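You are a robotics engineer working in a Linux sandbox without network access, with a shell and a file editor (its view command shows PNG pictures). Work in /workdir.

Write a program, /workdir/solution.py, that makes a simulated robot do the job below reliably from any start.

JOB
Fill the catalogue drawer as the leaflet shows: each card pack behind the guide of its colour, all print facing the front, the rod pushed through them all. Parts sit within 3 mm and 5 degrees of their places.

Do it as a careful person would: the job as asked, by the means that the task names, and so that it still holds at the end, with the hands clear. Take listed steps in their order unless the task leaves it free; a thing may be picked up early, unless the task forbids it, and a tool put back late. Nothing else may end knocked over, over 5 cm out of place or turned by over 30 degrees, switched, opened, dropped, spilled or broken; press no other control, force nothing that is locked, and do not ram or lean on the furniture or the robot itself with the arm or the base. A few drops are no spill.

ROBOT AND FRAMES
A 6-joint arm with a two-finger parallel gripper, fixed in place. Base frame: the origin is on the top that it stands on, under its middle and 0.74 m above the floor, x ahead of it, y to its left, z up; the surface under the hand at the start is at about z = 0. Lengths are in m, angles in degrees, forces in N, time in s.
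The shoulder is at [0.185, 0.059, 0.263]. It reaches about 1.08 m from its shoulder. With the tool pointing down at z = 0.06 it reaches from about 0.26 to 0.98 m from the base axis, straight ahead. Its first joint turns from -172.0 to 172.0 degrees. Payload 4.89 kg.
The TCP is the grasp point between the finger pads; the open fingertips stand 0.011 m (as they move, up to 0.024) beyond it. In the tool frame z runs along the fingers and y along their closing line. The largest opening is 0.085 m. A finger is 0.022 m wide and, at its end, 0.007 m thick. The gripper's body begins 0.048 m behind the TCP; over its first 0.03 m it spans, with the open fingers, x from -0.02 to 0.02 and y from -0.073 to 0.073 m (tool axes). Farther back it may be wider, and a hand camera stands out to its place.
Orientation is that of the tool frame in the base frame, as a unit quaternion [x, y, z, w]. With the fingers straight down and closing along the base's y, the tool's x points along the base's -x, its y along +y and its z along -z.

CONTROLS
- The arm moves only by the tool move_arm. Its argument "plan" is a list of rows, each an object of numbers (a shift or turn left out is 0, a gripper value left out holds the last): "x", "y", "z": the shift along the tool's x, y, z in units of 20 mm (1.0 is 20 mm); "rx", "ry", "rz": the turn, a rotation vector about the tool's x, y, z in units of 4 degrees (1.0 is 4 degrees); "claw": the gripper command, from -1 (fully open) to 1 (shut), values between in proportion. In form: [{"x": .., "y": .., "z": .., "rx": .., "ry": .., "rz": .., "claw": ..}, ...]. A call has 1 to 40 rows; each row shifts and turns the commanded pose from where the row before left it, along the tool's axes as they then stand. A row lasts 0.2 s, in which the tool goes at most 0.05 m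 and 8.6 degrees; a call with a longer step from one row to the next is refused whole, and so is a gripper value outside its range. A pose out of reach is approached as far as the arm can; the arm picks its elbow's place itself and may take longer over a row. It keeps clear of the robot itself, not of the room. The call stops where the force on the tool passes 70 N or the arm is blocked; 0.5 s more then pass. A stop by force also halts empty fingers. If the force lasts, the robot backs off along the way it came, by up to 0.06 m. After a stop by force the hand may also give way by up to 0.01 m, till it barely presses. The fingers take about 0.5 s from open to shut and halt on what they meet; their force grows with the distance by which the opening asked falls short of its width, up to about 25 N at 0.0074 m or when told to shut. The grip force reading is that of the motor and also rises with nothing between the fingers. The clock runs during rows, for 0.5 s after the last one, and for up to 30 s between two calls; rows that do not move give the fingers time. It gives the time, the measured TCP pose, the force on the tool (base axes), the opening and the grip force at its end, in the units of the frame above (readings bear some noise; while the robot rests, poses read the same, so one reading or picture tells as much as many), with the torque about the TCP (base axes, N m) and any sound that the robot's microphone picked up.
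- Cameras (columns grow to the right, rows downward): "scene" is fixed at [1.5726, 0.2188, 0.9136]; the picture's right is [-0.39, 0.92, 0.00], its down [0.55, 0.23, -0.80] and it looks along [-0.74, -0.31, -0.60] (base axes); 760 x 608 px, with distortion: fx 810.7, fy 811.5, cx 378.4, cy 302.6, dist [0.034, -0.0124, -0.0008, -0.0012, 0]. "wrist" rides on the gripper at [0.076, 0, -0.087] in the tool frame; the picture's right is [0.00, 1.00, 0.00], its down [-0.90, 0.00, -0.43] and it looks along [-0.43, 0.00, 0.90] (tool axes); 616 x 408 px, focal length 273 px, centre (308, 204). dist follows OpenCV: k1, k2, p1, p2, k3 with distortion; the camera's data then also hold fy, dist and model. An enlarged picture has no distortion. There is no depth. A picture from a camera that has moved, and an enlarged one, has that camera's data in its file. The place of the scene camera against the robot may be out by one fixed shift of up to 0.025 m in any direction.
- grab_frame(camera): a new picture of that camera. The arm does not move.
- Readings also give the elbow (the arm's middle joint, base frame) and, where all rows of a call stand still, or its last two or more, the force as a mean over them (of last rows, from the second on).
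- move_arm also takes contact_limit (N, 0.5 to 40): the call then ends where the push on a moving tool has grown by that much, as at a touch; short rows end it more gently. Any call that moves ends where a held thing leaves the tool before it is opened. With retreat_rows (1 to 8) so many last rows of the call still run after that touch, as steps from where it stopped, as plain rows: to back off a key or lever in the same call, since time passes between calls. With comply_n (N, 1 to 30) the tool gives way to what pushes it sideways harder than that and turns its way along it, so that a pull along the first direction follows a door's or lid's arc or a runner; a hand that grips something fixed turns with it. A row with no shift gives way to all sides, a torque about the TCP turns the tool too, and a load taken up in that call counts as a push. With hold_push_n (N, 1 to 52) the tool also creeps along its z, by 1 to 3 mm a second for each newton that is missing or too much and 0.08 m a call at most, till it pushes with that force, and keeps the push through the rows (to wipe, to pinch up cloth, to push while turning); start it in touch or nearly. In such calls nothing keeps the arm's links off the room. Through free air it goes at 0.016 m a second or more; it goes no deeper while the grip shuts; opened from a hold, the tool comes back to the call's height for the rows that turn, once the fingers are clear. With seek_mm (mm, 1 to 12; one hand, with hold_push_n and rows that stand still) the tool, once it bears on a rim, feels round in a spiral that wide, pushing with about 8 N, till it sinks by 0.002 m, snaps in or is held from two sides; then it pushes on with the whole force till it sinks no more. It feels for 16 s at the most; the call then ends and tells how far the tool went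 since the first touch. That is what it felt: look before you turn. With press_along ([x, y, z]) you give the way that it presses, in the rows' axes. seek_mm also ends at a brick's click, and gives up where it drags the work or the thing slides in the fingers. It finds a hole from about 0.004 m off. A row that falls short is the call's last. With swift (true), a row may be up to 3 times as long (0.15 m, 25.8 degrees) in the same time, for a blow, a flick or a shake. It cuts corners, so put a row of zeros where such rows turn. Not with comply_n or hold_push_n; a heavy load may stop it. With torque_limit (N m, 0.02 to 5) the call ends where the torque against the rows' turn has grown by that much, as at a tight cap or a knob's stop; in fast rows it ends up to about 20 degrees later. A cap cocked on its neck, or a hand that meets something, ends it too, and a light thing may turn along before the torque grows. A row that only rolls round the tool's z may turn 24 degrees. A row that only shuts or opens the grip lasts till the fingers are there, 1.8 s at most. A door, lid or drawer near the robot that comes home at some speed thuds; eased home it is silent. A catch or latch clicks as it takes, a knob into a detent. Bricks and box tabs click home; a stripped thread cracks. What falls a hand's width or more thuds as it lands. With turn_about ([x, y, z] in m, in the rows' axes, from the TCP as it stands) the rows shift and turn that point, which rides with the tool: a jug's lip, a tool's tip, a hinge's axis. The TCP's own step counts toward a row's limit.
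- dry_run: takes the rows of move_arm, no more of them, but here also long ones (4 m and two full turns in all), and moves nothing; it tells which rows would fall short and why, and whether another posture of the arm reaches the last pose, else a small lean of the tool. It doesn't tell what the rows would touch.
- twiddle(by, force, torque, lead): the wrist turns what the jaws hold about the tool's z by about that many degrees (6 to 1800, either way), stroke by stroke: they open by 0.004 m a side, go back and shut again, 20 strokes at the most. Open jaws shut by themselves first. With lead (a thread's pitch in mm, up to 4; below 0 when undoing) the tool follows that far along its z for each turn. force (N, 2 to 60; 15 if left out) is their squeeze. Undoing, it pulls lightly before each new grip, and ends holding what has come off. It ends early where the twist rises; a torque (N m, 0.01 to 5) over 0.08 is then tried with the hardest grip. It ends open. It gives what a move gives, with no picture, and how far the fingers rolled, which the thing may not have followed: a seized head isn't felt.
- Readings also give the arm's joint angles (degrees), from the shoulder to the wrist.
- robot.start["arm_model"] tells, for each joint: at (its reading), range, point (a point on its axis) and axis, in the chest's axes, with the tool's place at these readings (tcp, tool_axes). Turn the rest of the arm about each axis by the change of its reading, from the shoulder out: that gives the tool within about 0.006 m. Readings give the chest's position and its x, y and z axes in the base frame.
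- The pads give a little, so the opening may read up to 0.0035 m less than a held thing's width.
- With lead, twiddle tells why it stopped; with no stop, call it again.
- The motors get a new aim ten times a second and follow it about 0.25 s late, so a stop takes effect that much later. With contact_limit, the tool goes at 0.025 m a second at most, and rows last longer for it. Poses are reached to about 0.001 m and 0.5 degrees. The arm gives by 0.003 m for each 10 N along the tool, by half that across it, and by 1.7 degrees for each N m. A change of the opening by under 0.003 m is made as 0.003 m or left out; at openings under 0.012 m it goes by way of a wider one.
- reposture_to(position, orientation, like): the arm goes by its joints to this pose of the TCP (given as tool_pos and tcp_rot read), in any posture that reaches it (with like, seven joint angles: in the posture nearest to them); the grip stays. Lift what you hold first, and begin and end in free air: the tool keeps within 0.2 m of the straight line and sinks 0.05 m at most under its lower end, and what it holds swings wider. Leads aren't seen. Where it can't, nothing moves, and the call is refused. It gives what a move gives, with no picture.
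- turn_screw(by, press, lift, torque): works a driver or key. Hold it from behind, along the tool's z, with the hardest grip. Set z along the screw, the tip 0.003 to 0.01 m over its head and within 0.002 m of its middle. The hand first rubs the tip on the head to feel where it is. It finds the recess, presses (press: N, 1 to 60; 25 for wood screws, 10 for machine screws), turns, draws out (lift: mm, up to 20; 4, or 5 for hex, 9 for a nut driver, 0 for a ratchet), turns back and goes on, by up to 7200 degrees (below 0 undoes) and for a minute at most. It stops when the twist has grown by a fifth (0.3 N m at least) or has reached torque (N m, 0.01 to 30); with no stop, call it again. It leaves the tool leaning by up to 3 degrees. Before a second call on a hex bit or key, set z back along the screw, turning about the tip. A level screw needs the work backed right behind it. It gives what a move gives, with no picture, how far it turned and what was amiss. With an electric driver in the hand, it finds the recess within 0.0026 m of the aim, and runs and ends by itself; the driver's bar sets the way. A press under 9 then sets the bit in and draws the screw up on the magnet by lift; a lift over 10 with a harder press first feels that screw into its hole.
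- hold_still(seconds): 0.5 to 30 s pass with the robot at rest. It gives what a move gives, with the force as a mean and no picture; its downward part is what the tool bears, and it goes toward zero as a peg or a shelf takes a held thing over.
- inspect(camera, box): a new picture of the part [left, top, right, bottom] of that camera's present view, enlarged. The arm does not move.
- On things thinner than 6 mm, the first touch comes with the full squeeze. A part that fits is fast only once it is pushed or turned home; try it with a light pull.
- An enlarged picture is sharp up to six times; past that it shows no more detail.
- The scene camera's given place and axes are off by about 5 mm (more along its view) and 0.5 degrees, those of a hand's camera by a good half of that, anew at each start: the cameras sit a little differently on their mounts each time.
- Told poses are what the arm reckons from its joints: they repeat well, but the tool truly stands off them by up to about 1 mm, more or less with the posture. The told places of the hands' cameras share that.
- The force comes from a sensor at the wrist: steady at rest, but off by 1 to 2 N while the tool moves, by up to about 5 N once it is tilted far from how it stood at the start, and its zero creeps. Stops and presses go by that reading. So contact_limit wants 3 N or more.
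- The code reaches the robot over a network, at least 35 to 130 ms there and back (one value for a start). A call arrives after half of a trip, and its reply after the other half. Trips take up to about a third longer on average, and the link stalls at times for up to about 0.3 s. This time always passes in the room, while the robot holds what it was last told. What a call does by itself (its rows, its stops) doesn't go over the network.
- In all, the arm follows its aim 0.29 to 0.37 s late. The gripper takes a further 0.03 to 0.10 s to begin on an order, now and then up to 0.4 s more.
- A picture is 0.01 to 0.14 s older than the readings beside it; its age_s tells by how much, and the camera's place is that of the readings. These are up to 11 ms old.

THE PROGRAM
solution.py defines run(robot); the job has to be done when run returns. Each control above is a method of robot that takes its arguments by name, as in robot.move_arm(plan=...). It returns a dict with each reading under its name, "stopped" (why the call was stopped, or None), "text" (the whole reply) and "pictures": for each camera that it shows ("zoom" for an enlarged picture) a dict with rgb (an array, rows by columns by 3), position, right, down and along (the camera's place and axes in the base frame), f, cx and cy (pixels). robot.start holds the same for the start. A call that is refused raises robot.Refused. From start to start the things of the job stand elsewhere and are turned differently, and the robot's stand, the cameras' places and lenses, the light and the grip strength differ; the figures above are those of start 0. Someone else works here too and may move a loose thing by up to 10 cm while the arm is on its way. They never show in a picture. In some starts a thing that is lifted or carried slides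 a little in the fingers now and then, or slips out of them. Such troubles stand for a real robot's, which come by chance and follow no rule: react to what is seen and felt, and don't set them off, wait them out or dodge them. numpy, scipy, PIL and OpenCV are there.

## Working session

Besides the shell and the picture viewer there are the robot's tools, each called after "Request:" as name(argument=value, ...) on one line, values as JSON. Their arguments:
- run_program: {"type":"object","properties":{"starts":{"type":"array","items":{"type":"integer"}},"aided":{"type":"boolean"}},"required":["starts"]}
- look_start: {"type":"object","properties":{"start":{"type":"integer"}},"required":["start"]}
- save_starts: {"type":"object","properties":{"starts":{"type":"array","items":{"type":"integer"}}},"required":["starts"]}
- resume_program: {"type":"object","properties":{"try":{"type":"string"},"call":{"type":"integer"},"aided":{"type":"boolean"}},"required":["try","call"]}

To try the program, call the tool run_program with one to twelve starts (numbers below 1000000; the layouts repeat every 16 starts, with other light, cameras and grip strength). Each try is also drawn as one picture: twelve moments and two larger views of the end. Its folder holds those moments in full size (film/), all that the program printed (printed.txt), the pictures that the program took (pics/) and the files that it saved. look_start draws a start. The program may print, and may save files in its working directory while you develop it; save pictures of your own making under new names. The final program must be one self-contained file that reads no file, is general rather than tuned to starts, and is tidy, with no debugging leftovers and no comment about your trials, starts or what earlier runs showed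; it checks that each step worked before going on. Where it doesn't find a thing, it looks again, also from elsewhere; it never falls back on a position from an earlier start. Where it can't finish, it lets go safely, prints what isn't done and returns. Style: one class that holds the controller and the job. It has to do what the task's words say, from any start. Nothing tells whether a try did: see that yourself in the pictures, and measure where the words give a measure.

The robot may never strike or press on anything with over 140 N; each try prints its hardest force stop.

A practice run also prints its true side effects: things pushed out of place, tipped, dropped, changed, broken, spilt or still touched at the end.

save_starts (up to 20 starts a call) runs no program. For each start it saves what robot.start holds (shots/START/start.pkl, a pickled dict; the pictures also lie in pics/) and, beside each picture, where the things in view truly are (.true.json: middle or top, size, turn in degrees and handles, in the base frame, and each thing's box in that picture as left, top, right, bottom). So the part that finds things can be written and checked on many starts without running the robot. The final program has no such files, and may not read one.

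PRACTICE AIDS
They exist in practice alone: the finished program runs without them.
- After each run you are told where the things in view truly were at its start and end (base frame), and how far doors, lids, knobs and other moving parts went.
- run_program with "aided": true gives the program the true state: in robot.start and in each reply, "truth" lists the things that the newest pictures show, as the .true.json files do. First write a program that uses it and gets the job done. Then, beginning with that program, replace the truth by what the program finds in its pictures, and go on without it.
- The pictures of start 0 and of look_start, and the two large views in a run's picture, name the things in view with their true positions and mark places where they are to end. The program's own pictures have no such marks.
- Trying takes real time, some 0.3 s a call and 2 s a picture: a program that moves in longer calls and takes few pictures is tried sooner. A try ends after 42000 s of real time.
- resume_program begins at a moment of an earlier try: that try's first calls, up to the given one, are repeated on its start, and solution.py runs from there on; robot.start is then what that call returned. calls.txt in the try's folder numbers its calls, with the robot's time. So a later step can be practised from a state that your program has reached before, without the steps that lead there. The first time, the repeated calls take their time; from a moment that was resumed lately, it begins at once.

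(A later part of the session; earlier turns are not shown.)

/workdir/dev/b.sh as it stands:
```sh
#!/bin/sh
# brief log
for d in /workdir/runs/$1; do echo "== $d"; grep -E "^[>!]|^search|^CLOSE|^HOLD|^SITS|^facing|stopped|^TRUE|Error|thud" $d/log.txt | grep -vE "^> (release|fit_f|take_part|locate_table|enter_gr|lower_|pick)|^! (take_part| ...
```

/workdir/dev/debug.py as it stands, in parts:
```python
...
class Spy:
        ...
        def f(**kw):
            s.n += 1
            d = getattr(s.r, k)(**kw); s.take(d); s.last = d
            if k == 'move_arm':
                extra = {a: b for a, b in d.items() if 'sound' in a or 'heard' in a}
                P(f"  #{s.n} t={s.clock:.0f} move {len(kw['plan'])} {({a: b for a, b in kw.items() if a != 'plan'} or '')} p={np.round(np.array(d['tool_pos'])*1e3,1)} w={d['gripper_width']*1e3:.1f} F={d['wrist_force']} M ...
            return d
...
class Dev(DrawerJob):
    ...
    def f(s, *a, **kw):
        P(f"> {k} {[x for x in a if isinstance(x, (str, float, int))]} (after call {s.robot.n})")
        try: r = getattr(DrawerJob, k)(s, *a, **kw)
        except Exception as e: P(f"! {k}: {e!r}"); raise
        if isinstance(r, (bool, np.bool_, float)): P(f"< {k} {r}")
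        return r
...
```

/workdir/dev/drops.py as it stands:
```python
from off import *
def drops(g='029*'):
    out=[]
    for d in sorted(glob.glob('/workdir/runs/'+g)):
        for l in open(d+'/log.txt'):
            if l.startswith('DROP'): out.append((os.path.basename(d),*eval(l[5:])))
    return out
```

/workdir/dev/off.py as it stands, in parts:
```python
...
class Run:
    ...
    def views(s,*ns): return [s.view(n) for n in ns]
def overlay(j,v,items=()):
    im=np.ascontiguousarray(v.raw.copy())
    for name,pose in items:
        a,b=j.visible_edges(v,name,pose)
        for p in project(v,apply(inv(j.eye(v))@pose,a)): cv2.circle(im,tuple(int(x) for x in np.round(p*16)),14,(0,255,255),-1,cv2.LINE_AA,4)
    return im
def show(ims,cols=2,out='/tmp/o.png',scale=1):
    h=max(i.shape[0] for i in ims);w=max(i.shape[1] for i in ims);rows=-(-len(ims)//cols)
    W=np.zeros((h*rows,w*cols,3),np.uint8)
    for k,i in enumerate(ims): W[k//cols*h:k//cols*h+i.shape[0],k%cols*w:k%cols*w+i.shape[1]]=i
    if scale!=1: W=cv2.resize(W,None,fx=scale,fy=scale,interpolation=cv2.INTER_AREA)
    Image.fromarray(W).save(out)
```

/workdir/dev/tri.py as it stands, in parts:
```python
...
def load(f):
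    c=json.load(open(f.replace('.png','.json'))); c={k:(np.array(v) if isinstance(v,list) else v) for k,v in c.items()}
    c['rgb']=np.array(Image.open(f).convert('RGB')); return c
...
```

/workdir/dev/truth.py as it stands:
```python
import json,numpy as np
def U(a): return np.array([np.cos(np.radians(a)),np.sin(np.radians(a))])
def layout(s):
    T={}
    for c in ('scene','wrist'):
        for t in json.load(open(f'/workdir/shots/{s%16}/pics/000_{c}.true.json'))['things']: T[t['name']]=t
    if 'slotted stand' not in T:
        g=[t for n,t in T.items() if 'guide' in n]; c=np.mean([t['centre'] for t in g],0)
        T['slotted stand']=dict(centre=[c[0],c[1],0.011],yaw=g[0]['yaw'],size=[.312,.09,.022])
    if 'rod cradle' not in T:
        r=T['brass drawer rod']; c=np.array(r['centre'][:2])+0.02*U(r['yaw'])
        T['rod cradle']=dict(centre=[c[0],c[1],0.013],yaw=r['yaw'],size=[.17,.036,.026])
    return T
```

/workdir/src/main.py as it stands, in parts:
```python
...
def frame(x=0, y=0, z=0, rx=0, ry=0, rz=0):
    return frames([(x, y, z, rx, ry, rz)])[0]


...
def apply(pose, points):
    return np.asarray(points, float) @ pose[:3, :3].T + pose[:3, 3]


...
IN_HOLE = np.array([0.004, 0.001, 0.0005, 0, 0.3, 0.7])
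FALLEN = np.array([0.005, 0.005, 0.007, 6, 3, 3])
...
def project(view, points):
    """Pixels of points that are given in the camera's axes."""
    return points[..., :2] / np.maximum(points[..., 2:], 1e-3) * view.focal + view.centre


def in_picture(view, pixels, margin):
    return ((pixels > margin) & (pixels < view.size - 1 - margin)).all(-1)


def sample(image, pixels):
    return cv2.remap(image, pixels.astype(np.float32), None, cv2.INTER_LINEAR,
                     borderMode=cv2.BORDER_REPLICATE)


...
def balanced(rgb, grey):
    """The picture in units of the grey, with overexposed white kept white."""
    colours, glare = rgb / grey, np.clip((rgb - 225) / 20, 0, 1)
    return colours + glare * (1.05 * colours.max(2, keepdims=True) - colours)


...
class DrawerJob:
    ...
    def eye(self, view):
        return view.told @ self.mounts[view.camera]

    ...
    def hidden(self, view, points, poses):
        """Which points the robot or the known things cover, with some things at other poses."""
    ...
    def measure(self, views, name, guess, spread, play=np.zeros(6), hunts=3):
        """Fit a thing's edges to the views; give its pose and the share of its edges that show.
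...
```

```bash
cd /workdir && cat > dev/r1.py <<'EOF'
import sys; sys.path.insert(0,'/workdir/dev')
from drops import *
D=drops('04[01]*')
ims=[]
for d,name,u,ns,at,t in D:
    print(d,u,ns,at,t)
    r=Run(d); V=r.views(*ns)
    ims+= [cv2.resize(V[k].raw,(616,408)) for k in (0,4,7)]
show(ims[:15],3,'/tmp/o.png',0.85); show(ims[15:],3,'/tmp/o2.png',0.85)
EOF
python3 dev/r1.py; dev/b.sh '041_start84' 200 | grep -vE "^(SITS|facing|search )" | head -90
```

```text
040_start47 6 [349, 351, 353, 354, 356, 358, 360, 361] [0.43, -0.286] {'name': 'brass drawer rod', 'centre': [0.388, -0.212, 0.079], 'size': [0.252, 0.016, 0.016], 'yaw': -179.0, 'tilt': 35, 'foot_top_z': [0.0, 0.159]}
041_start61 2 [394, 396, 398, 399, 401, 403, 405, 406] [0.395, -0.227] {'name': 'brass drawer rod', 'centre': [0.378, -0.21, 0.005], 'size': [0.252, 0.016, 0.016], 'yaw': -134.0, 'tilt': 146, 'foot_top_z': [-0.009, 0.02]}
041_start80 0 [334, 336, 338, 339, 341, 343, 345, 346] [0.378, -0.082] {'name': 'brass drawer rod', 'centre': [0.353, -0.051, 0.022], 'size': [0.252, 0.016, 0.016], 'yaw': 167.0, 'tilt': 15, 'foot_top_z': [0.013, 0.032]}
041_start82 1 [356, 358, 360, 361, 363, 365, 367, 368] [0.391, -0.168] {'name': 'brass drawer rod', 'centre': [0.356, -0.097, 0.005], 'size': [0.252, 0.016, 0.016], 'yaw': -157.0, 'tilt': 161, 'foot_top_z': [-0.008, 0.019]}
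041_start83 3 [356, 358, 360, 361, 363, 365, 367, 368] [0.401, -0.178] {'name': 'brass drawer rod', 'centre': [0.335, -0.136, 0.01], 'size': [0.252, 0.016, 0.016], 'yaw': -175.0, 'tilt': 14, 'foot_top_z': [-0.008, 0.027]}
041_start84 0 [421, 423, 425, 426, 428, 430, 432, 433] [0.375, -0.084] {'name': 'brass drawer rod', 'centre': [0.335, -0.036, 0.022], 'size': [0.252, 0.016, 0.016], 'yaw': 157.0, 'tilt': 15, 'foot_top_z': [0.013, 0.032]}
041_start85 3 [361, 363, 365, 366, 368, 370, 372, 373] [0.408, -0.236] {'name': 'brass drawer rod', 'centre': [0.399, -0.212, 0.005], 'size': [0.252, 0.016, 0.016], 'yaw': -177.0, 'tilt': 15, 'foot_top_z': [-0.007, 0.018]}
041_start88 1 [343, 345, 347, 348, 350, 352, 354, 355] [0.389, -0.16] {'name': 'brass drawer rod', 'centre': [0.339, -0.106, 0.01], 'size': [0.252, 0.016, 0.016], 'yaw': -176.0, 'tilt': 146, 'foot_top_z': [-0.003, 0.023]}
041_start91 2 [344, 346, 348, 349, 351, 353, 355, 356] [0.394, -0.239] {'name': 'brass drawer rod', 'centre': [0.319, -0.226, 0.029], 'size': [0.252, 0.016, 0.016], 'yaw': 170.0, 'tilt': 16, 'foot_top_z': [0.006, 0.052]}
== /workdir/runs/041_start84
> get_bearings [] (after call 0)
> survey [] (after call 0)
> file_part ['orange pack'] (after call 20)
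> locate_pack ['orange pack'] (after call 20)
CLOSE orange pack [ 0.  0. 63.] along [ 0. -0. -1.] dir 1.0
> file_part ['orange guide'] (after call 41)
> locate_guides [] (after call 41)
> locate_guide ['orange guide'] (after call 45)
CLOSE orange guide [42.5  0.  80. ] along [ 0. -0. -1.] dir 1.0
> file_part ['white pack'] (after call 105)
> locate_pack ['white pack'] (after call 105)
CLOSE white pack [ 0.  0. 63.] along [ 0. -0. -1.] dir 1.0
> file_part ['white guide'] (after call 127)
> locate_guide ['white guide'] (after call 127)
CLOSE white guide [ 0.  0. 80.] along [ 0. -0. -1.] dir 1.0
> file_part ['blue pack'] (after call 157)
> locate_pack ['blue pack'] (after call 157)
CLOSE blue pack [-37.5   0.   63. ] along [ 0. -0. -1.] dir 1.0
> file_part ['blue guide'] (after call 179)
> locate_guide ['blue guide'] (after call 179)
CLOSE blue guide [-42.5   0.   80. ] along [ 0. -0. -1.] dir 1.0
> file_part ['yellow pack'] (after call 205)
> locate_pack ['yellow pack'] (after call 205)
CLOSE yellow pack [ 0.  0. 63.] along [ 0. -0. -1.] dir 1.0
> file_part ['yellow guide'] (after call 226)
> locate_guide ['yellow guide'] (after call 226)
CLOSE yellow guide [42.5  0.  80. ] along [ 0. -0. -1.] dir 1.0
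> file_part ['pink pack'] (after call 270)
> locate_pack ['pink pack'] (after call 270)
CLOSE pink pack [ 0.  0. 63.] along [ 0. -0. -1.] dir 1.0
> file_part ['pink guide'] (after call 291)
> locate_guide ['pink guide'] (after call 291)
CLOSE pink guide [ 0.  0. 80.] along [ 0. -0. -1.] dir 1.0
> file_part ['green pack'] (after call 321)
> locate_pack ['green pack'] (after call 321)
CLOSE green pack [35.  0. 63.] along [ 0. -0. -1.] dir 1.0
> file_part ['green guide'] (after call 343)
> locate_guide ['green guide'] (after call 343)
CLOSE green guide [-42.5   0.   83. ] along [ 0. -0. -1.] dir 1.0
> take_rod [] (after call 368)
> locate_rod [] (after call 368)
> clear_way [] (after call 372)
> locate_drawer [] (after call 372)
> turn_drawer [-6] (after call 376)
> locate_drawer [] (after call 383)
> turn_drawer [-2] (after call 387)
> locate_drawer [] (after call 394)
> turn_drawer [-2] (after call 398)
> locate_drawer [] (after call 405)
CLOSE rod [ 2.  0. -6.] along [ 0.09  0.   -1.  ] dir -1.0
```

View /tmp/o.png

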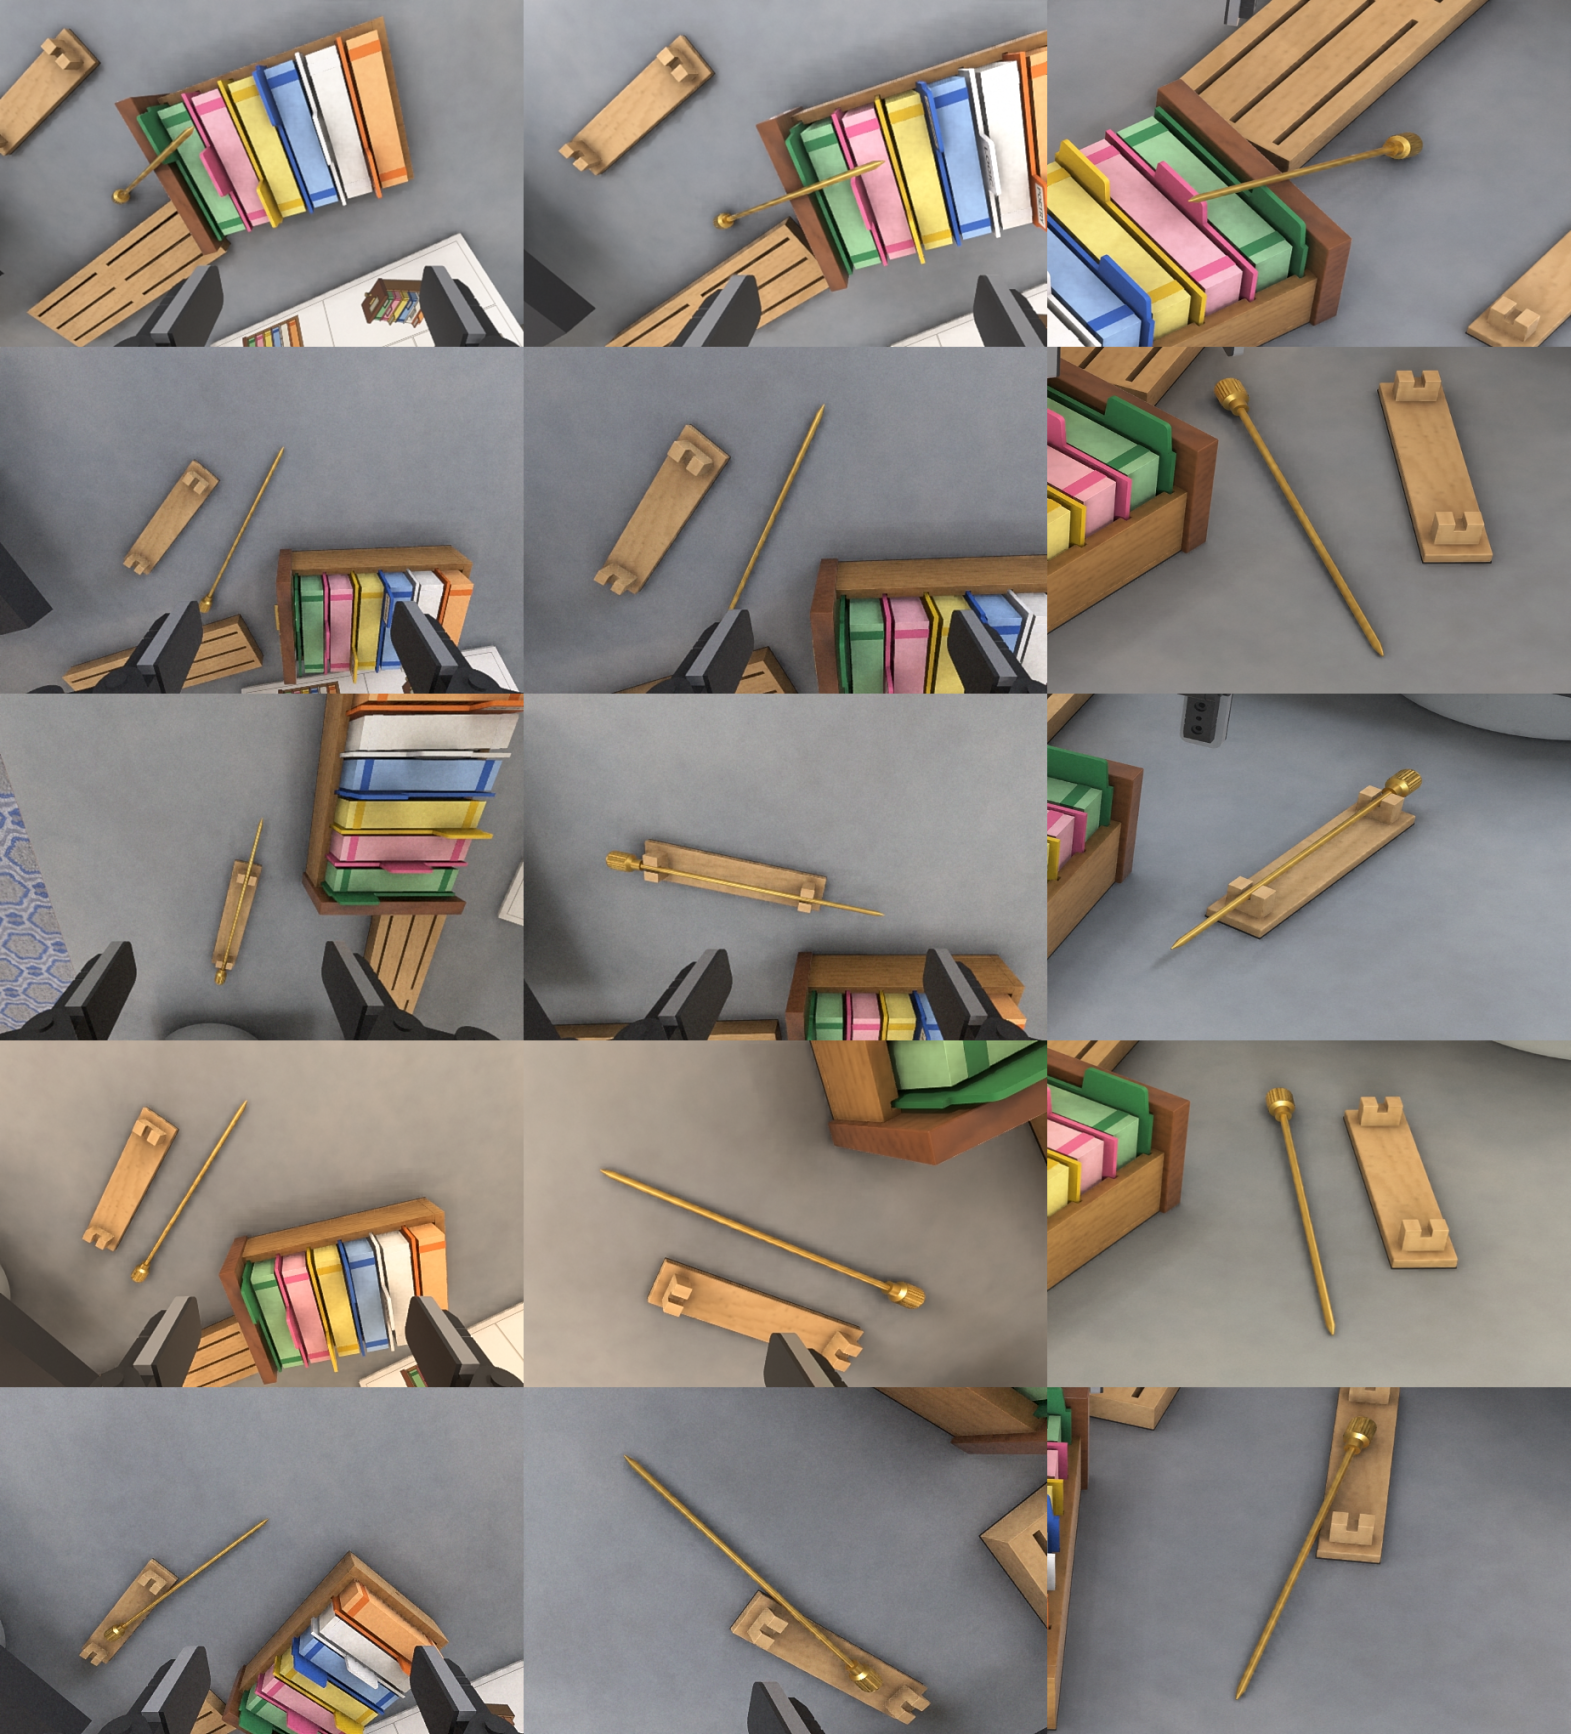

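```bash
cd /workdir && awk '/file_part \[.orange guide/,/file_part \[.white pack/' runs/041_start84/log.txt | grep -E "^(>|<|HOLD|    feel|  #|SITS)" | cut -c1-230 | tail -62
```

```text
  #49 t=98 move 7 {'contact_limit': 4} p=[ 229.3 -323.7  109.6] w=11.5 F=[-0.1, -0.2, 0.7] M=[0.05, -0.02, 0.0]   
  #50 t=100 move 1  p=[ 229.3 -323.7  109.6] w=3.0 F=[0.1, 0.0, 0.8] M=[-0.01, -0.02, 0.01]   
  #51 t=102 move 5  p=[ 229.1 -323.4  134.1] w=3.0 F=[0.0, -0.2, -0.8] M=[0.03, 0.01, 0.0]   
  #52 t=104 move 7  p=[ 229.6 -323.5  236. ] w=3.0 F=[-0.3, -0.4, -0.4] M=[0.06, -0.05, 0.01]   
  #53 t=107 move 14  p=[ 574.2 -329.4  228.9] w=3.0 F=[-0.7, -0.1, -0.4] M=[0.01, -0.1, 0.01]   
HOLD orange guide tool in part [  42.36   -0.12 -103.92   -0.04    0.55   -0.63] vs seat [ -1.02   0.46 118.79   0.04   0.53  -0.55]
> lower_guide [] (after call 56)
  #57 t=112 move 13 {'contact_limit': 4} p=[ 573.3 -329.4  161.3] w=3.0 F=[0.0, -0.1, 0.3] M=[0.02, -0.01, 0.02]   
    feel True vs seat [ 0.07 -0.49 50.77  0.14 -0.03 -0.23]
HOLD orange guide tool in part [  42.48    0.15 -103.84   -0.13    0.87   -0.76] vs seat [-0.59  0.21 51.25  0.25  0.27 -0.39]
> enter_grooves [np.float64(0.0005083385760745194)] (after call 60)
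  #61 t=115 move 3 {'contact_limit': 4} p=[ 573.3 -329.5  157.9] w=3.0 F=[-0.1, 0.0, 0.6] M=[0.04, -0.02, 0.01]   
    feel True vs seat [-0.47 -1.03 47.84 -0.24  0.26  0.09]
  #62 t=124 move 40 {'contact_limit': 9} p=[ 573.1 -331.6  153.8] w=3.3 F=[1.0, -1.3, 1.2] M=[0.01, 0.04, -0.04] stopped in row 40: the force on the tool changed by as much as was asked; the commanded pose now lies on the row's li
HOLD orange guide tool in part [  42.32    0.31 -103.21   -0.3     1.36   -0.91] vs seat [ 1.49 -0.35 44.5   0.1   0.43  0.1 ]
< enter_grooves False
  #65 t=125 move 3  p=[ 573.2 -331.4  161.2] w=3.0 F=[0.1, 0.2, -0.8] M=[-0.04, 0.03, -0.01]   
HOLD orange guide tool in part [  42.27    0.14 -103.28   -0.33    1.52   -0.96] vs seat [ 1.3  -0.55 51.97  0.06  0.51  0.16]
> enter_grooves [np.float64(0.0005083385760745194)] (after call 68)
  #69 t=128 move 3 {'contact_limit': 4} p=[ 573.9 -330.   158.3] w=3.0 F=[-0.2, -0.4, -0.2] M=[0.04, -0.05, 0.0]   
    feel True vs seat [ 0.73  0.4  48.71  0.24  0.03  0.17]
  #70 t=137 move 40 {'contact_limit': 9} p=[ 573.8 -330.9  154. ] w=3.3 F=[0.1, -2.5, 7.1] M=[0.05, -0.04, -0.06]   
HOLD orange guide tool in part [  42.25    0.3  -103.08   -0.23    1.59   -0.96] vs seat [ 1.4   0.02 44.71 -0.1   0.18  0.  ]
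< enter_grooves False
  #73 t=138 move 3  p=[ 573.5 -330.4  157.4] w=3.0 F=[-0.4, -0.1, -0.2] M=[0.01, -0.07, 0.0]   
HOLD orange guide tool in part [  42.05    0.1  -103.32   -0.38    1.66   -0.81] vs seat [ 1.51 -0.63 47.69 -0.07 -0.01  0.15]
> enter_grooves [np.float64(0.0005083385760745194)] (after call 76)
  #77 t=141 move 2 {'contact_limit': 4} p=[ 573.4 -329.6  158.3] w=3.0 F=[-0.3, -0.4, -0.2] M=[0.05, -0.05, 0.01]   
    feel True vs seat [ 0.71 -0.77 48.59 -0.07 -0.01  0.15]
  #78 t=149 move 40 {'contact_limit': 9} p=[ 573.8 -330.7  154.2] w=3.3 F=[0.0, -2.4, 7.2] M=[0.04, 0.01, -0.06]   
HOLD orange guide tool in part [  42.2     0.14 -103.41   -0.42    1.68   -1.  ] vs seat [ 1.77  0.28 44.34  0.06 -0.07 -0.28]
< enter_grooves True
  #81 t=152 move 21 {'contact_limit': 7} p=[ 574.2 -330.7  154.2] w=3.3 F=[0.1, -1.4, 1.2] M=[0.05, -0.03, -0.04] stopped in row 7: the force on the tool changed by as much as was asked; the commanded pose now lies on the row's li
    feel False vs seat [ 1.59  0.76 44.4   0.14  0.01 -0.2 ]
  #82 t=153 move 18 {'contact_limit': 7} p=[ 573.6 -330.8  154.1] w=3.0 F=[0.5, -0.6, 0.7] M=[0.08, -0.02, -0.01] stopped in row 4: the force on the tool changed by as much as was asked; the commanded pose now lies on the row's li
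    feel False vs seat [ 1.73  0.17 44.3   0.14  0.01 -0.2 ]
  #83 t=155 move 19 {'contact_limit': 7} p=[ 573.7 -330.6  154.2] w=3.0 F=[0.5, -1.0, 0.6] M=[-0.01, -0.01, -0.02] stopped in row 5: the force on the tool changed by as much as was asked; the commanded pose now lies on the row's l
    feel False vs seat [ 1.67  0.11 44.34  0.06 -0.07 -0.2 ]
  #84 t=156 move 3  p=[ 573.4 -329.1  161.4] w=3.0 F=[0.2, 0.0, -0.2] M=[-0.01, 0.02, -0.01]   
HOLD orange guide tool in part [  42.13    0.25 -103.06   -0.36    1.62   -1.01] vs seat [ 0.2  -0.19 51.96  0.09 -0.05 -0.05]
> enter_grooves [np.float64(0.0005083385760745194)] (after call 87)
  #88 t=159 move 3 {'contact_limit': 4} p=[ 573.1 -328.3  158.6] w=3.0 F=[0.2, -0.1, -0.2] M=[0.01, 0.02, 0.01]   
    feel True vs seat [-0.58 -0.54 49.16  0.09 -0.05 -0.05]
  #89 t=167 move 40 {'contact_limit': 9} p=[ 573.  -329.4  155.6] w=3.0 F=[-0.2, -1.0, 1.3] M=[0.05, 0.1, 0.01] stopped in row 38: the force on the tool changed by as much as was asked; the commanded pose now lies on the row's lin
HOLD orange guide tool in part [  43.13    0.37 -103.33    0.84    0.52   -0.21] vs seat [ 2.13 -3.43 44.86 -1.11 -1.47  1.06]
< enter_grooves False
  #92 t=169 move 3  p=[ 573.3 -329.2  163.8] w=3.0 F=[-0.1, -0.1, -0.3] M=[0.0, -0.02, 0.01]   
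HOLD orange guide tool in part [  43.02   -0.02 -103.46    0.55    0.32   -0.12] vs seat [ 2.36 -2.94 52.77 -0.71 -1.59  1.15]
> enter_grooves [np.float64(0.0005083385760745194)] (after call 95)
  #96 t=172 move 5 {'contact_limit': 4} p=[ 575.1 -329.8  158.7] w=3.0 F=[-0.4, -0.1, 0.1] M=[0.0, -0.06, 0.0]   
    feel True vs seat [ 0.29  1.16 48.67 -0.01 -0.18 -0.22]
  #97 t=180 move 40 {'contact_limit': 9} p=[ 574.1 -330.5  151.7] w=3.0 F=[0.4, -0.3, 0.4] M=[0.04, 0.05, 0.0]   
HOLD orange guide tool in part [  43.23   -0.01 -103.27    0.37    0.31    0.02] vs seat [ 0.85  0.36 41.85  0.16 -0.19  0.01]
< enter_grooves True
  #100 t=185 move 17 {'contact_limit': 7} p=[ 573.9 -330.9  110.9] w=3.0 F=[0.3, 0.5, 0.8] M=[-0.04, 0.03, 0.03]   
    feel True vs seat [ 1.28  0.2   1.05  0.16 -0.19  0.01]
> release [] (after call 100)
  #101 t=187 move 1  p=[ 573.9 -330.9  110.9] w=8.1 F=[0.3, 0.2, 0.7] M=[-0.03, 0.02, 0.01]   
  #102 t=189 move 5  p=[ 573.9 -331.   135.5] w=8.1 F=[-0.1, -0.1, -0.4] M=[0.01, -0.03, -0.01]   
  #103 t=190 move 5  p=[ 574.5 -330.6  200.4] w=8.1 F=[-0.1, -0.1, -0.2] M=[0.02, -0.03, -0.01]   
SITS orange guide True [ 1.02  0.67  0.37 -0.08 -0.25  0.17]
> file_part ['white pack'] (after call 105)
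```

```bash
cd /workdir && cat > dev/r2.py <<'EOF'
import sys; sys.path.insert(0,'/workdir/dev')
from drops import *
D=drops('04[01]*'); out=[]; ims=[]
for d,name,u,ns,at,t in D:
    r=Run(d); j=r.at(ns[-1]); V=r.views(*ns[4:])
    best=[]
    for pitch in ((35,-35) if t['centre'][2]>.06 else (0,2,-2,5,-5,8,-8)):
      for a in (0,180):
        g=frame(*t['centre'],rz=t['yaw']+a)@frame(ry=pitch)
        best.append(j.measure(V,'rod',g,FALLEN))
    p,m=max(best,key=lambda f:f[1]); out.append(p)
    print(d,round(m,2),sorted(round(f[1],2) for f in best)[::-1],p[:3,3]*1e3,p[:3,0], t['yaw'])
    pts=apply(p,[(x,0,0) for x in np.linspace(-.11,.09,60)])
    for v in r.views(*ns):
        hsv=cv2.cvtColor(balanced(v.rgb,j.grey[v.camera]),cv2.COLOR_RGB2HSV)
        px=project(v,apply(inv(j.eye(v)),pts)); ok=in_picture(v,px,1)&~j.hidden(v,pts,{})
        s=sample(hsv,px[ok][None])[0] if ok.sum()>5 else np.zeros((1,3))
        cp=apply(j.poses['cradle'],[(x,y,.008) for x in np.linspace(-.05,.05,10) for y in (-.012,.012)]); px=project(v,apply(inv(j.eye(v)),cp)); ok=in_picture(v,px,1)
        c=sample(hsv,px[ok][None])[0] if ok.sum()>5 else np.zeros((1,3))
        if v.n in (ns[0],ns[3],ns[5],ns[7]): print('   ',v.camera,np.percentile(s,[10,50,90],axis=0).T.ravel(),'cradle',np.median(c,0))
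pickle.dump(out,open('/workdir/dev/rods.pkl','wb'))
EOF
python3 dev/r2.py
```

```text
040_start47 0.87 [np.float64(0.87), np.float64(0.58), np.float64(0.41), np.float64(0.3)] [ 387.46 -211.76   79.21] [-0.82 -0.02 -0.58] -179.0
    wrist [38.61 40.75 42.04  0.46  0.52  0.57  1.    1.14  1.21] cradle [35.19  0.37  1.62]
    scene [40.92 44.15 45.39  0.48  0.5   0.55  1.22  1.55  1.69] cradle [0. 0. 0.]
    wrist [42.91 44.84 55.32  0.43  0.49  0.51  1.63  1.96  2.02] cradle [32.83  0.38  1.84]
    scene [42.08 44.42 45.52  0.49  0.5   0.55  1.3   1.55  1.65] cradle [35.08  0.37  1.79]
041_start61 0.69 [np.float64(0.69), np.float64(0.69), np.float64(0.69), np.float64(0.69), np.float64(0.69), np.float64(0.69), np.float64(0.69), np.float64(0.45), np.float64(0.44), np.float64(0.43), np.float64(0.43), np.float64(0.43), np.float64(0.43), np.float64(0.4)] [ 377.22 -211.01    4.45] [-0.69 -0.72  0.03] -134.0
    wrist [41.58 42.41 43.29  0.46  0.47  0.49  1.46  1.6   1.82] cradle [36.17  0.4   1.63]
    scene [41.31 42.72 43.8   0.57  0.59  0.62  1.3   1.39  1.48] cradle [36.01  0.42  1.54]
    wrist [42.1  43.28 44.67  0.5   0.54  0.57  1.38  1.63  1.82] cradle [35.99  0.4   1.53]
    scene [41.7  42.42 43.71  0.58  0.6   0.61  1.31  1.38  1.48] cradle [35.93  0.42  1.54]
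041_start80 0.86 [np.float64(0.86), np.float64(0.85), np.float64(0.85), np.float64(0.85), np.float64(0.85), np.float64(0.85), np.float64(0.85), np.float64(0.51), np.float64(0.51), np.float64(0.49), np.float64(0.49), np.float64(0.49), np.float64(0.48), np.float64(0.45)] [352.85 -52.06  22.54] [-0.98  0.22 -0.  ] 167.0
    wrist [41.7  44.81 48.47  0.39  0.46  0.51  1.34  1.48  1.57] cradle [35.5   0.38  1.29]
    scene [39.98 40.94 41.92  0.5   0.52  0.53  1.94  2.02  2.15] cradle [33.11  0.39  1.71]
    wrist [43.76 44.66 45.56  0.51  0.53  0.55  1.41  1.56  1.7 ] cradle [34.54  0.37  1.51]
    scene [39.28 40.17 40.79  0.51  0.54  0.55  1.93  2.06  2.29] cradle [32.75  0.38  1.74]
041_start82 0.75 [np.float64(0.75), np.float64(0.75), np.float64(0.75), np.float64(0.75), np.float64(0.74), np.float64(0.74), np.float64(0.74), np.float64(0.47), np.float64(0.47), np.float64(0.47), np.float64(0.46), np.float64(0.46), np.float64(0.46), np.float64(0.46)] [355.4  -95.98   4.8 ] [-0.92 -0.39  0.03] -157.0
    wrist [45.09 46.34 49.35  0.45  0.48  0.51  1.48  1.57  1.7 ] cradle [36.73  0.36  1.69]
    scene [42.38 43.11 43.54  0.55  0.57  0.59  1.57  1.65  1.74] cradle [35.23  0.38  1.85]
    wrist [44.18 46.61 48.16  0.48  0.5   0.54  1.49  1.58  1.68] cradle [36.53  0.36  1.68]
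    scene [42.61 43.13 43.47  0.58  0.58  0.59  1.58  1.62  1.66] cradle [35.22  0.39  1.83]
041_start83 0.72 [np.float64(0.72), np.float64(0.71), np.float64(0.71), np.float64(0.71), np.float64(0.7), np.float64(0.69), np.float64(0.66), np.float64(0.52), np.float64(0.51), np.float64(0.51), np.float64(0.5), np.float64(0.48), np.float64(0.48), np.float64(0.4)] [ 334.89 -136.68    9.08] [-1.   -0.08  0.06] -175.0
    wrist [41.97 43.99 45.28  0.48  0.5   0.55  1.27  1.38  1.47] cradle [36.62  0.42  1.19]
    scene [41.46 42.51 43.85  0.53  0.54  0.56  1.65  1.87  2.  ] cradle [35.93  0.39  1.55]
    wrist [42.75 45.15 58.94  0.34  0.51  0.55  1.29  1.42  1.71] cradle [36.75  0.41  1.25]
    scene [41.34 42.51 43.97  0.54  0.55  0.57  1.67  1.82  1.92] cradle [35.78  0.4   1.56]
041_start84 0.85 [np.float64(0.85), np.float64(0.85), np.float64(0.85), np.float64(0.85), np.float64(0.85), np.float64(0.85), np.float64(0.85), np.float64(0.5), np.float64(0.5), np.float64(0.49), np.float64(0.48), np.float64(0.48), np.float64(0.46), np.float64(0.45)] [334.27 -35.63  22.66] [-0.92  0.39  0.  ] 157.0
    wrist [43.9  45.67 47.01  0.34  0.4   0.45  1.28  1.36  1.43] cradle [36.65  0.39  1.27]
    scene [48.77 50.56 52.13  0.35  0.43  0.46  1.73  1.79  1.82] cradle [35.    0.42  1.61]
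    wrist [44.24 45.55 47.59  0.41  0.51  0.54  1.34  1.47  1.64] cradle [36.26  0.39  1.4 ]
    scene [47.69 50.32 53.74  0.38  0.45  0.5   1.75  1.8   1.92] cradle [35.12  0.41  1.61]
041_start85 0.78 [np.float64(0.78), np.float64(0.78), np.float64(0.78), np.float64(0.77), np.float64(0.77), np.float64(0.77), np.float64(0.72), np.float64(0.47), np.float64(0.47), np.float64(0.47), np.float64(0.46), np.float64(0.46), np.float64(0.46), np.float64(0.34)] [ 398.65 -211.85    5.57] [-1.   -0.05  0.03] -177.0
    wrist [40.02 42.29 43.38  0.54  0.56  0.59  1.45  1.58  1.63] cradle [35.63  0.37  1.89]
    scene [40.26 42.09 43.18  0.55  0.57  0.59  1.69  1.8   1.88] cradle [35.11  0.38  1.91]
    wrist [42.62 44.37 51.45  0.29  0.51  0.53  1.68  1.84  1.97] cradle [35.31  0.35  1.89]
    scene [40.76 42.44 43.19  0.54  0.57  0.59  1.75  1.87  1.94] cradle [35.43  0.38  1.91]
041_start88 0.77 [np.float64(0.77), np.float64(0.77), np.float64(0.77), np.float64(0.76), np.float64(0.76), np.float64(0.76), np.float64(0.72), np.float64(0.43), np.float64(0.43), np.float64(0.42), np.float64(0.41), np.float64(0.41), np.float64(0.4), np.float64(0.4)] [ 339.17 -106.88    9.89] [-1.   -0.08 -0.02] -176.0
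    wrist [41.54 43.41 48.52  0.42  0.48  0.5   1.51  1.82  1.95] cradle [36.01  0.37  1.87]
    scene [41.68 42.75 43.63  0.55  0.56  0.57  1.49  1.71  2.  ] cradle [35.95  0.38  1.93]
    wrist [42.81 43.65 46.13  0.43  0.51  0.53  1.69  1.78  1.9 ] cradle [35.61  0.37  1.82]
    scene [41.6  42.67 43.39  0.54  0.56  0.57  1.49  1.78  2.  ] cradle [35.68  0.38  1.93]
041_start91 0.76 [np.float64(0.76), np.float64(0.76), np.float64(0.76), np.float64(0.75), np.float64(0.75), np.float64(0.75), np.float64(0.75), np.float64(0.45), np.float64(0.44), np.float64(0.44), np.float64(0.44), np.float64(0.44), np.float64(0.44), np.float64(0.43)] [ 318.96 -226.69   29.36] [-0.98  0.17 -0.11] 170.0
    wrist [39.81 41.61 43.29  0.43  0.5   0.52  1.23  1.43  1.57] cradle [35.83  0.39  1.39]
    scene [43.91 44.59 45.55  0.55  0.56  0.57  1.17  1.41  1.61] cradle [37.31  0.35  1.43]
    wrist [44.41 45.49 49.44  0.25  0.49  0.52  1.55  1.65  1.79] cradle [36.86  0.39  1.39]
    scene [43.92 44.81 45.54  0.56  0.58  0.59  1.11  1.34  1.58] cradle [37.61  0.34  1.42]
```

```bash
cd /workdir && cp -r src src_v41 && cat dev/ed.py && python3 - <<'EOF'
import glob,re,collections
# best match of each rod fit, by stage
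st=collections.defaultdict(list)
for f in sorted(glob.glob('/workdir/runs/0[234]*/log.txt')):
    stage=None; cur={}
    for l in open(f):
        if l.startswith('> '): stage=l.split()[1]
        m=re.match(r'measure0? rod pics (\[.*?\]) match ([\d.]+)',l)
        if m: cur[(stage,m[1])]=max(cur.get((stage,m[1]),0),float(m[2]))
    for (s,_),v in cur.items(): st[s].append(v)
for s,v in st.items(): print(s,len(v),sorted(v))
EOF
```

```text
def sub(f,*pairs):
    f='/workdir/src/'+f+'.py'; s=open(f).read()
    for a,b in pairs:
        assert s.count(a)==1,(f,a,s.count(a))
        s=s.replace(a,b)
    open(f,'w').write(s)
def method(f,name,text):
    """replace a whole method"""
    import re
    f='/workdir/src/'+f+'.py'; s=open(f).read()
    a=s.index('    def '+name+'('); m=re.search(r'\n\n(    (def |@|# --)|\ndef )',s[a:]); b=a+m.start()+1 if m else len(s)
    open(f,'w').write(s[:a]+text.strip('\n')+'\n'+s[b:] if text else s[:a-1]+s[b:])
locate_rod 40 [0.75, 0.76, 0.78, 0.78, 0.79, 0.79, 0.79, 0.8, 0.8, 0.81, 0.81, 0.82, 0.82, 0.82, 0.82, 0.83, 0.83, 0.83, 0.83, 0.83, 0.84, 0.85, 0.85, 0.85, 0.85, 0.85, 0.85, 0.86, 0.86, 0.86, 0.87, 0.88, 0.88, 0.88, 0.88, 0.89, 0.89, 0.89, 0.9, 0.92]
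pick 38 [0.59, 0.63, 0.66, 0.67, 0.69, 0.7, 0.7, 0.71, 0.72, 0.72, 0.73, 0.73, 0.74, 0.75, 0.75, 0.75, 0.76, 0.76, 0.77, 0.77, 0.78, 0.79, 0.79, 0.79, 0.79, 0.8, 0.8, 0.8, 0.8, 0.81, 0.81, 0.82, 0.83, 0.83, 0.85, 0.85, 0.86, 0.87]
show_rod 20 [0.89, 0.89, 0.9, 0.9, 0.9, 0.91, 0.91, 0.91, 0.91, 0.92, 0.92, 0.92, 0.92, 0.93, 0.93, 0.93, 0.94, 0.94, 0.94, 0.94]
locate_drawer 6 [0.74, 0.75, 0.96, 0.96, 0.96, 0.98]
gauge_rod 71 [0.53, 0.56, 0.6, 0.6, 0.62, 0.62, 0.63, 0.65, 0.66, 0.66, 0.66, 0.67, 0.67, 0.67, 0.68, 0.7, 0.7, 0.71, 0.72, 0.72, 0.72, 0.73, 0.76, 0.77, 0.77, 0.79, 0.79, 0.8, 0.8, 0.8, 0.8, 0.81, 0.81, 0.81, 0.82, 0.82, 0.82, 0.83, 0.83, 0.84, 0.84, 0.84, 0.84, 0.84, 0.84, 0.84, 0.84, 0.84, 0.84, 0.85, 0.85, 0.85, 0.85, 0.85, 0.86, 0.86, 0.86, 0.86, 0.86, 0.86, 0.86, 0.87, 0.88, 0.88, 0.88, 0.88, 0.88, 0.89, 0.9, 0.9, 0.91]
```

```bash
cd /workdir && cat > dev/r3.py <<'EOF'
import sys,re; sys.path.insert(0,'/workdir/dev')
from off import *
rows=[]
for f in sorted(glob.glob('/workdir/runs/0[234]*/log.txt')):
    stage=None; cur={}
    for l in open(f):
        if l.startswith('> '): stage=l.split()[1]
        m=re.match(r'measure0? rod pics (\[.*?\]) match ([\d.]+)',l)
        if m and stage=='gauge_rod': cur[m[1]]=max(cur.get(m[1],0),float(m[2]))
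    rows+=[(v,f.split('/')[-2],eval(k)) for k,v in cur.items()]
rows.sort(); pickle.dump(rows,open('/tmp/gauges.pkl','wb')); ims=[]
for v,d,ns in rows[:4]:
    r=Run(d); j=r.at(ns[-1]+1); V=r.views(*ns)
    p,m=j.measure(V,'rod',j.poses['rod'],IN_HOLE); print(v,d,ns,m,j.threaded)
    ims+=[overlay(j,x,[('rod',p)]) for x in V]
show(ims,2)
EOF
python3 dev/r3.py
```

```text
0.53 026_start32 [73] 0.7519392689924435 0.21781273120359373
0.56 026_start32 [77] 0.7606681054637455 0.21781273120359373
0.6 026_start32 [51] 0.7604626139237364 0.21841541767984557
0.6 026_start32 [92] 0.7725084994302329 0.21821969001617147
```

```bash
cd /workdir && python3 -c "
import pickle
for r in pickle.load(open('/tmp/gauges.pkl','rb')):
    if len(r[2])>1: print(r[0],r[1],end='; ')
"
```

```text
0.77 028_start44; 0.79 028_start60; 0.79 028_start61; 0.8 027_start34; 0.8 028_start53; 0.8 028_start57; 0.8 028_start58; 0.81 027_start34; 0.81 027_start34; 0.81 028_start46; 0.82 028_start53; 0.82 028_start53; 0.82 028_start58; 0.83 028_start45; 0.83 028_start60; 0.84 027_start34; 0.84 027_start34; 0.84 027_start34; 0.84 028_start45; 0.84 028_start52; 0.84 028_start60; 0.84 028_start61; 0.84 028_start61; 0.84 028_start61; 0.84 028_start61; 0.85 028_start44; 0.85 028_start61; 0.85 028_start61; 0.85 028_start61; 0.85 028_start61; 0.86 028_start52; 0.86 028_start52; 0.86 028_start58; 0.86 028_start61; 0.86 028_start61; 0.86 028_start61; 0.86 028_start61; 0.87 028_start59; 0.88 028_start52; 0.88 028_start52; 0.88 028_start57; 0.88 028_start58; 0.88 028_start59; 0.89 028_start57; 0.9 028_start57; 0.9 028_start57; 0.91 028_start46; 
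```

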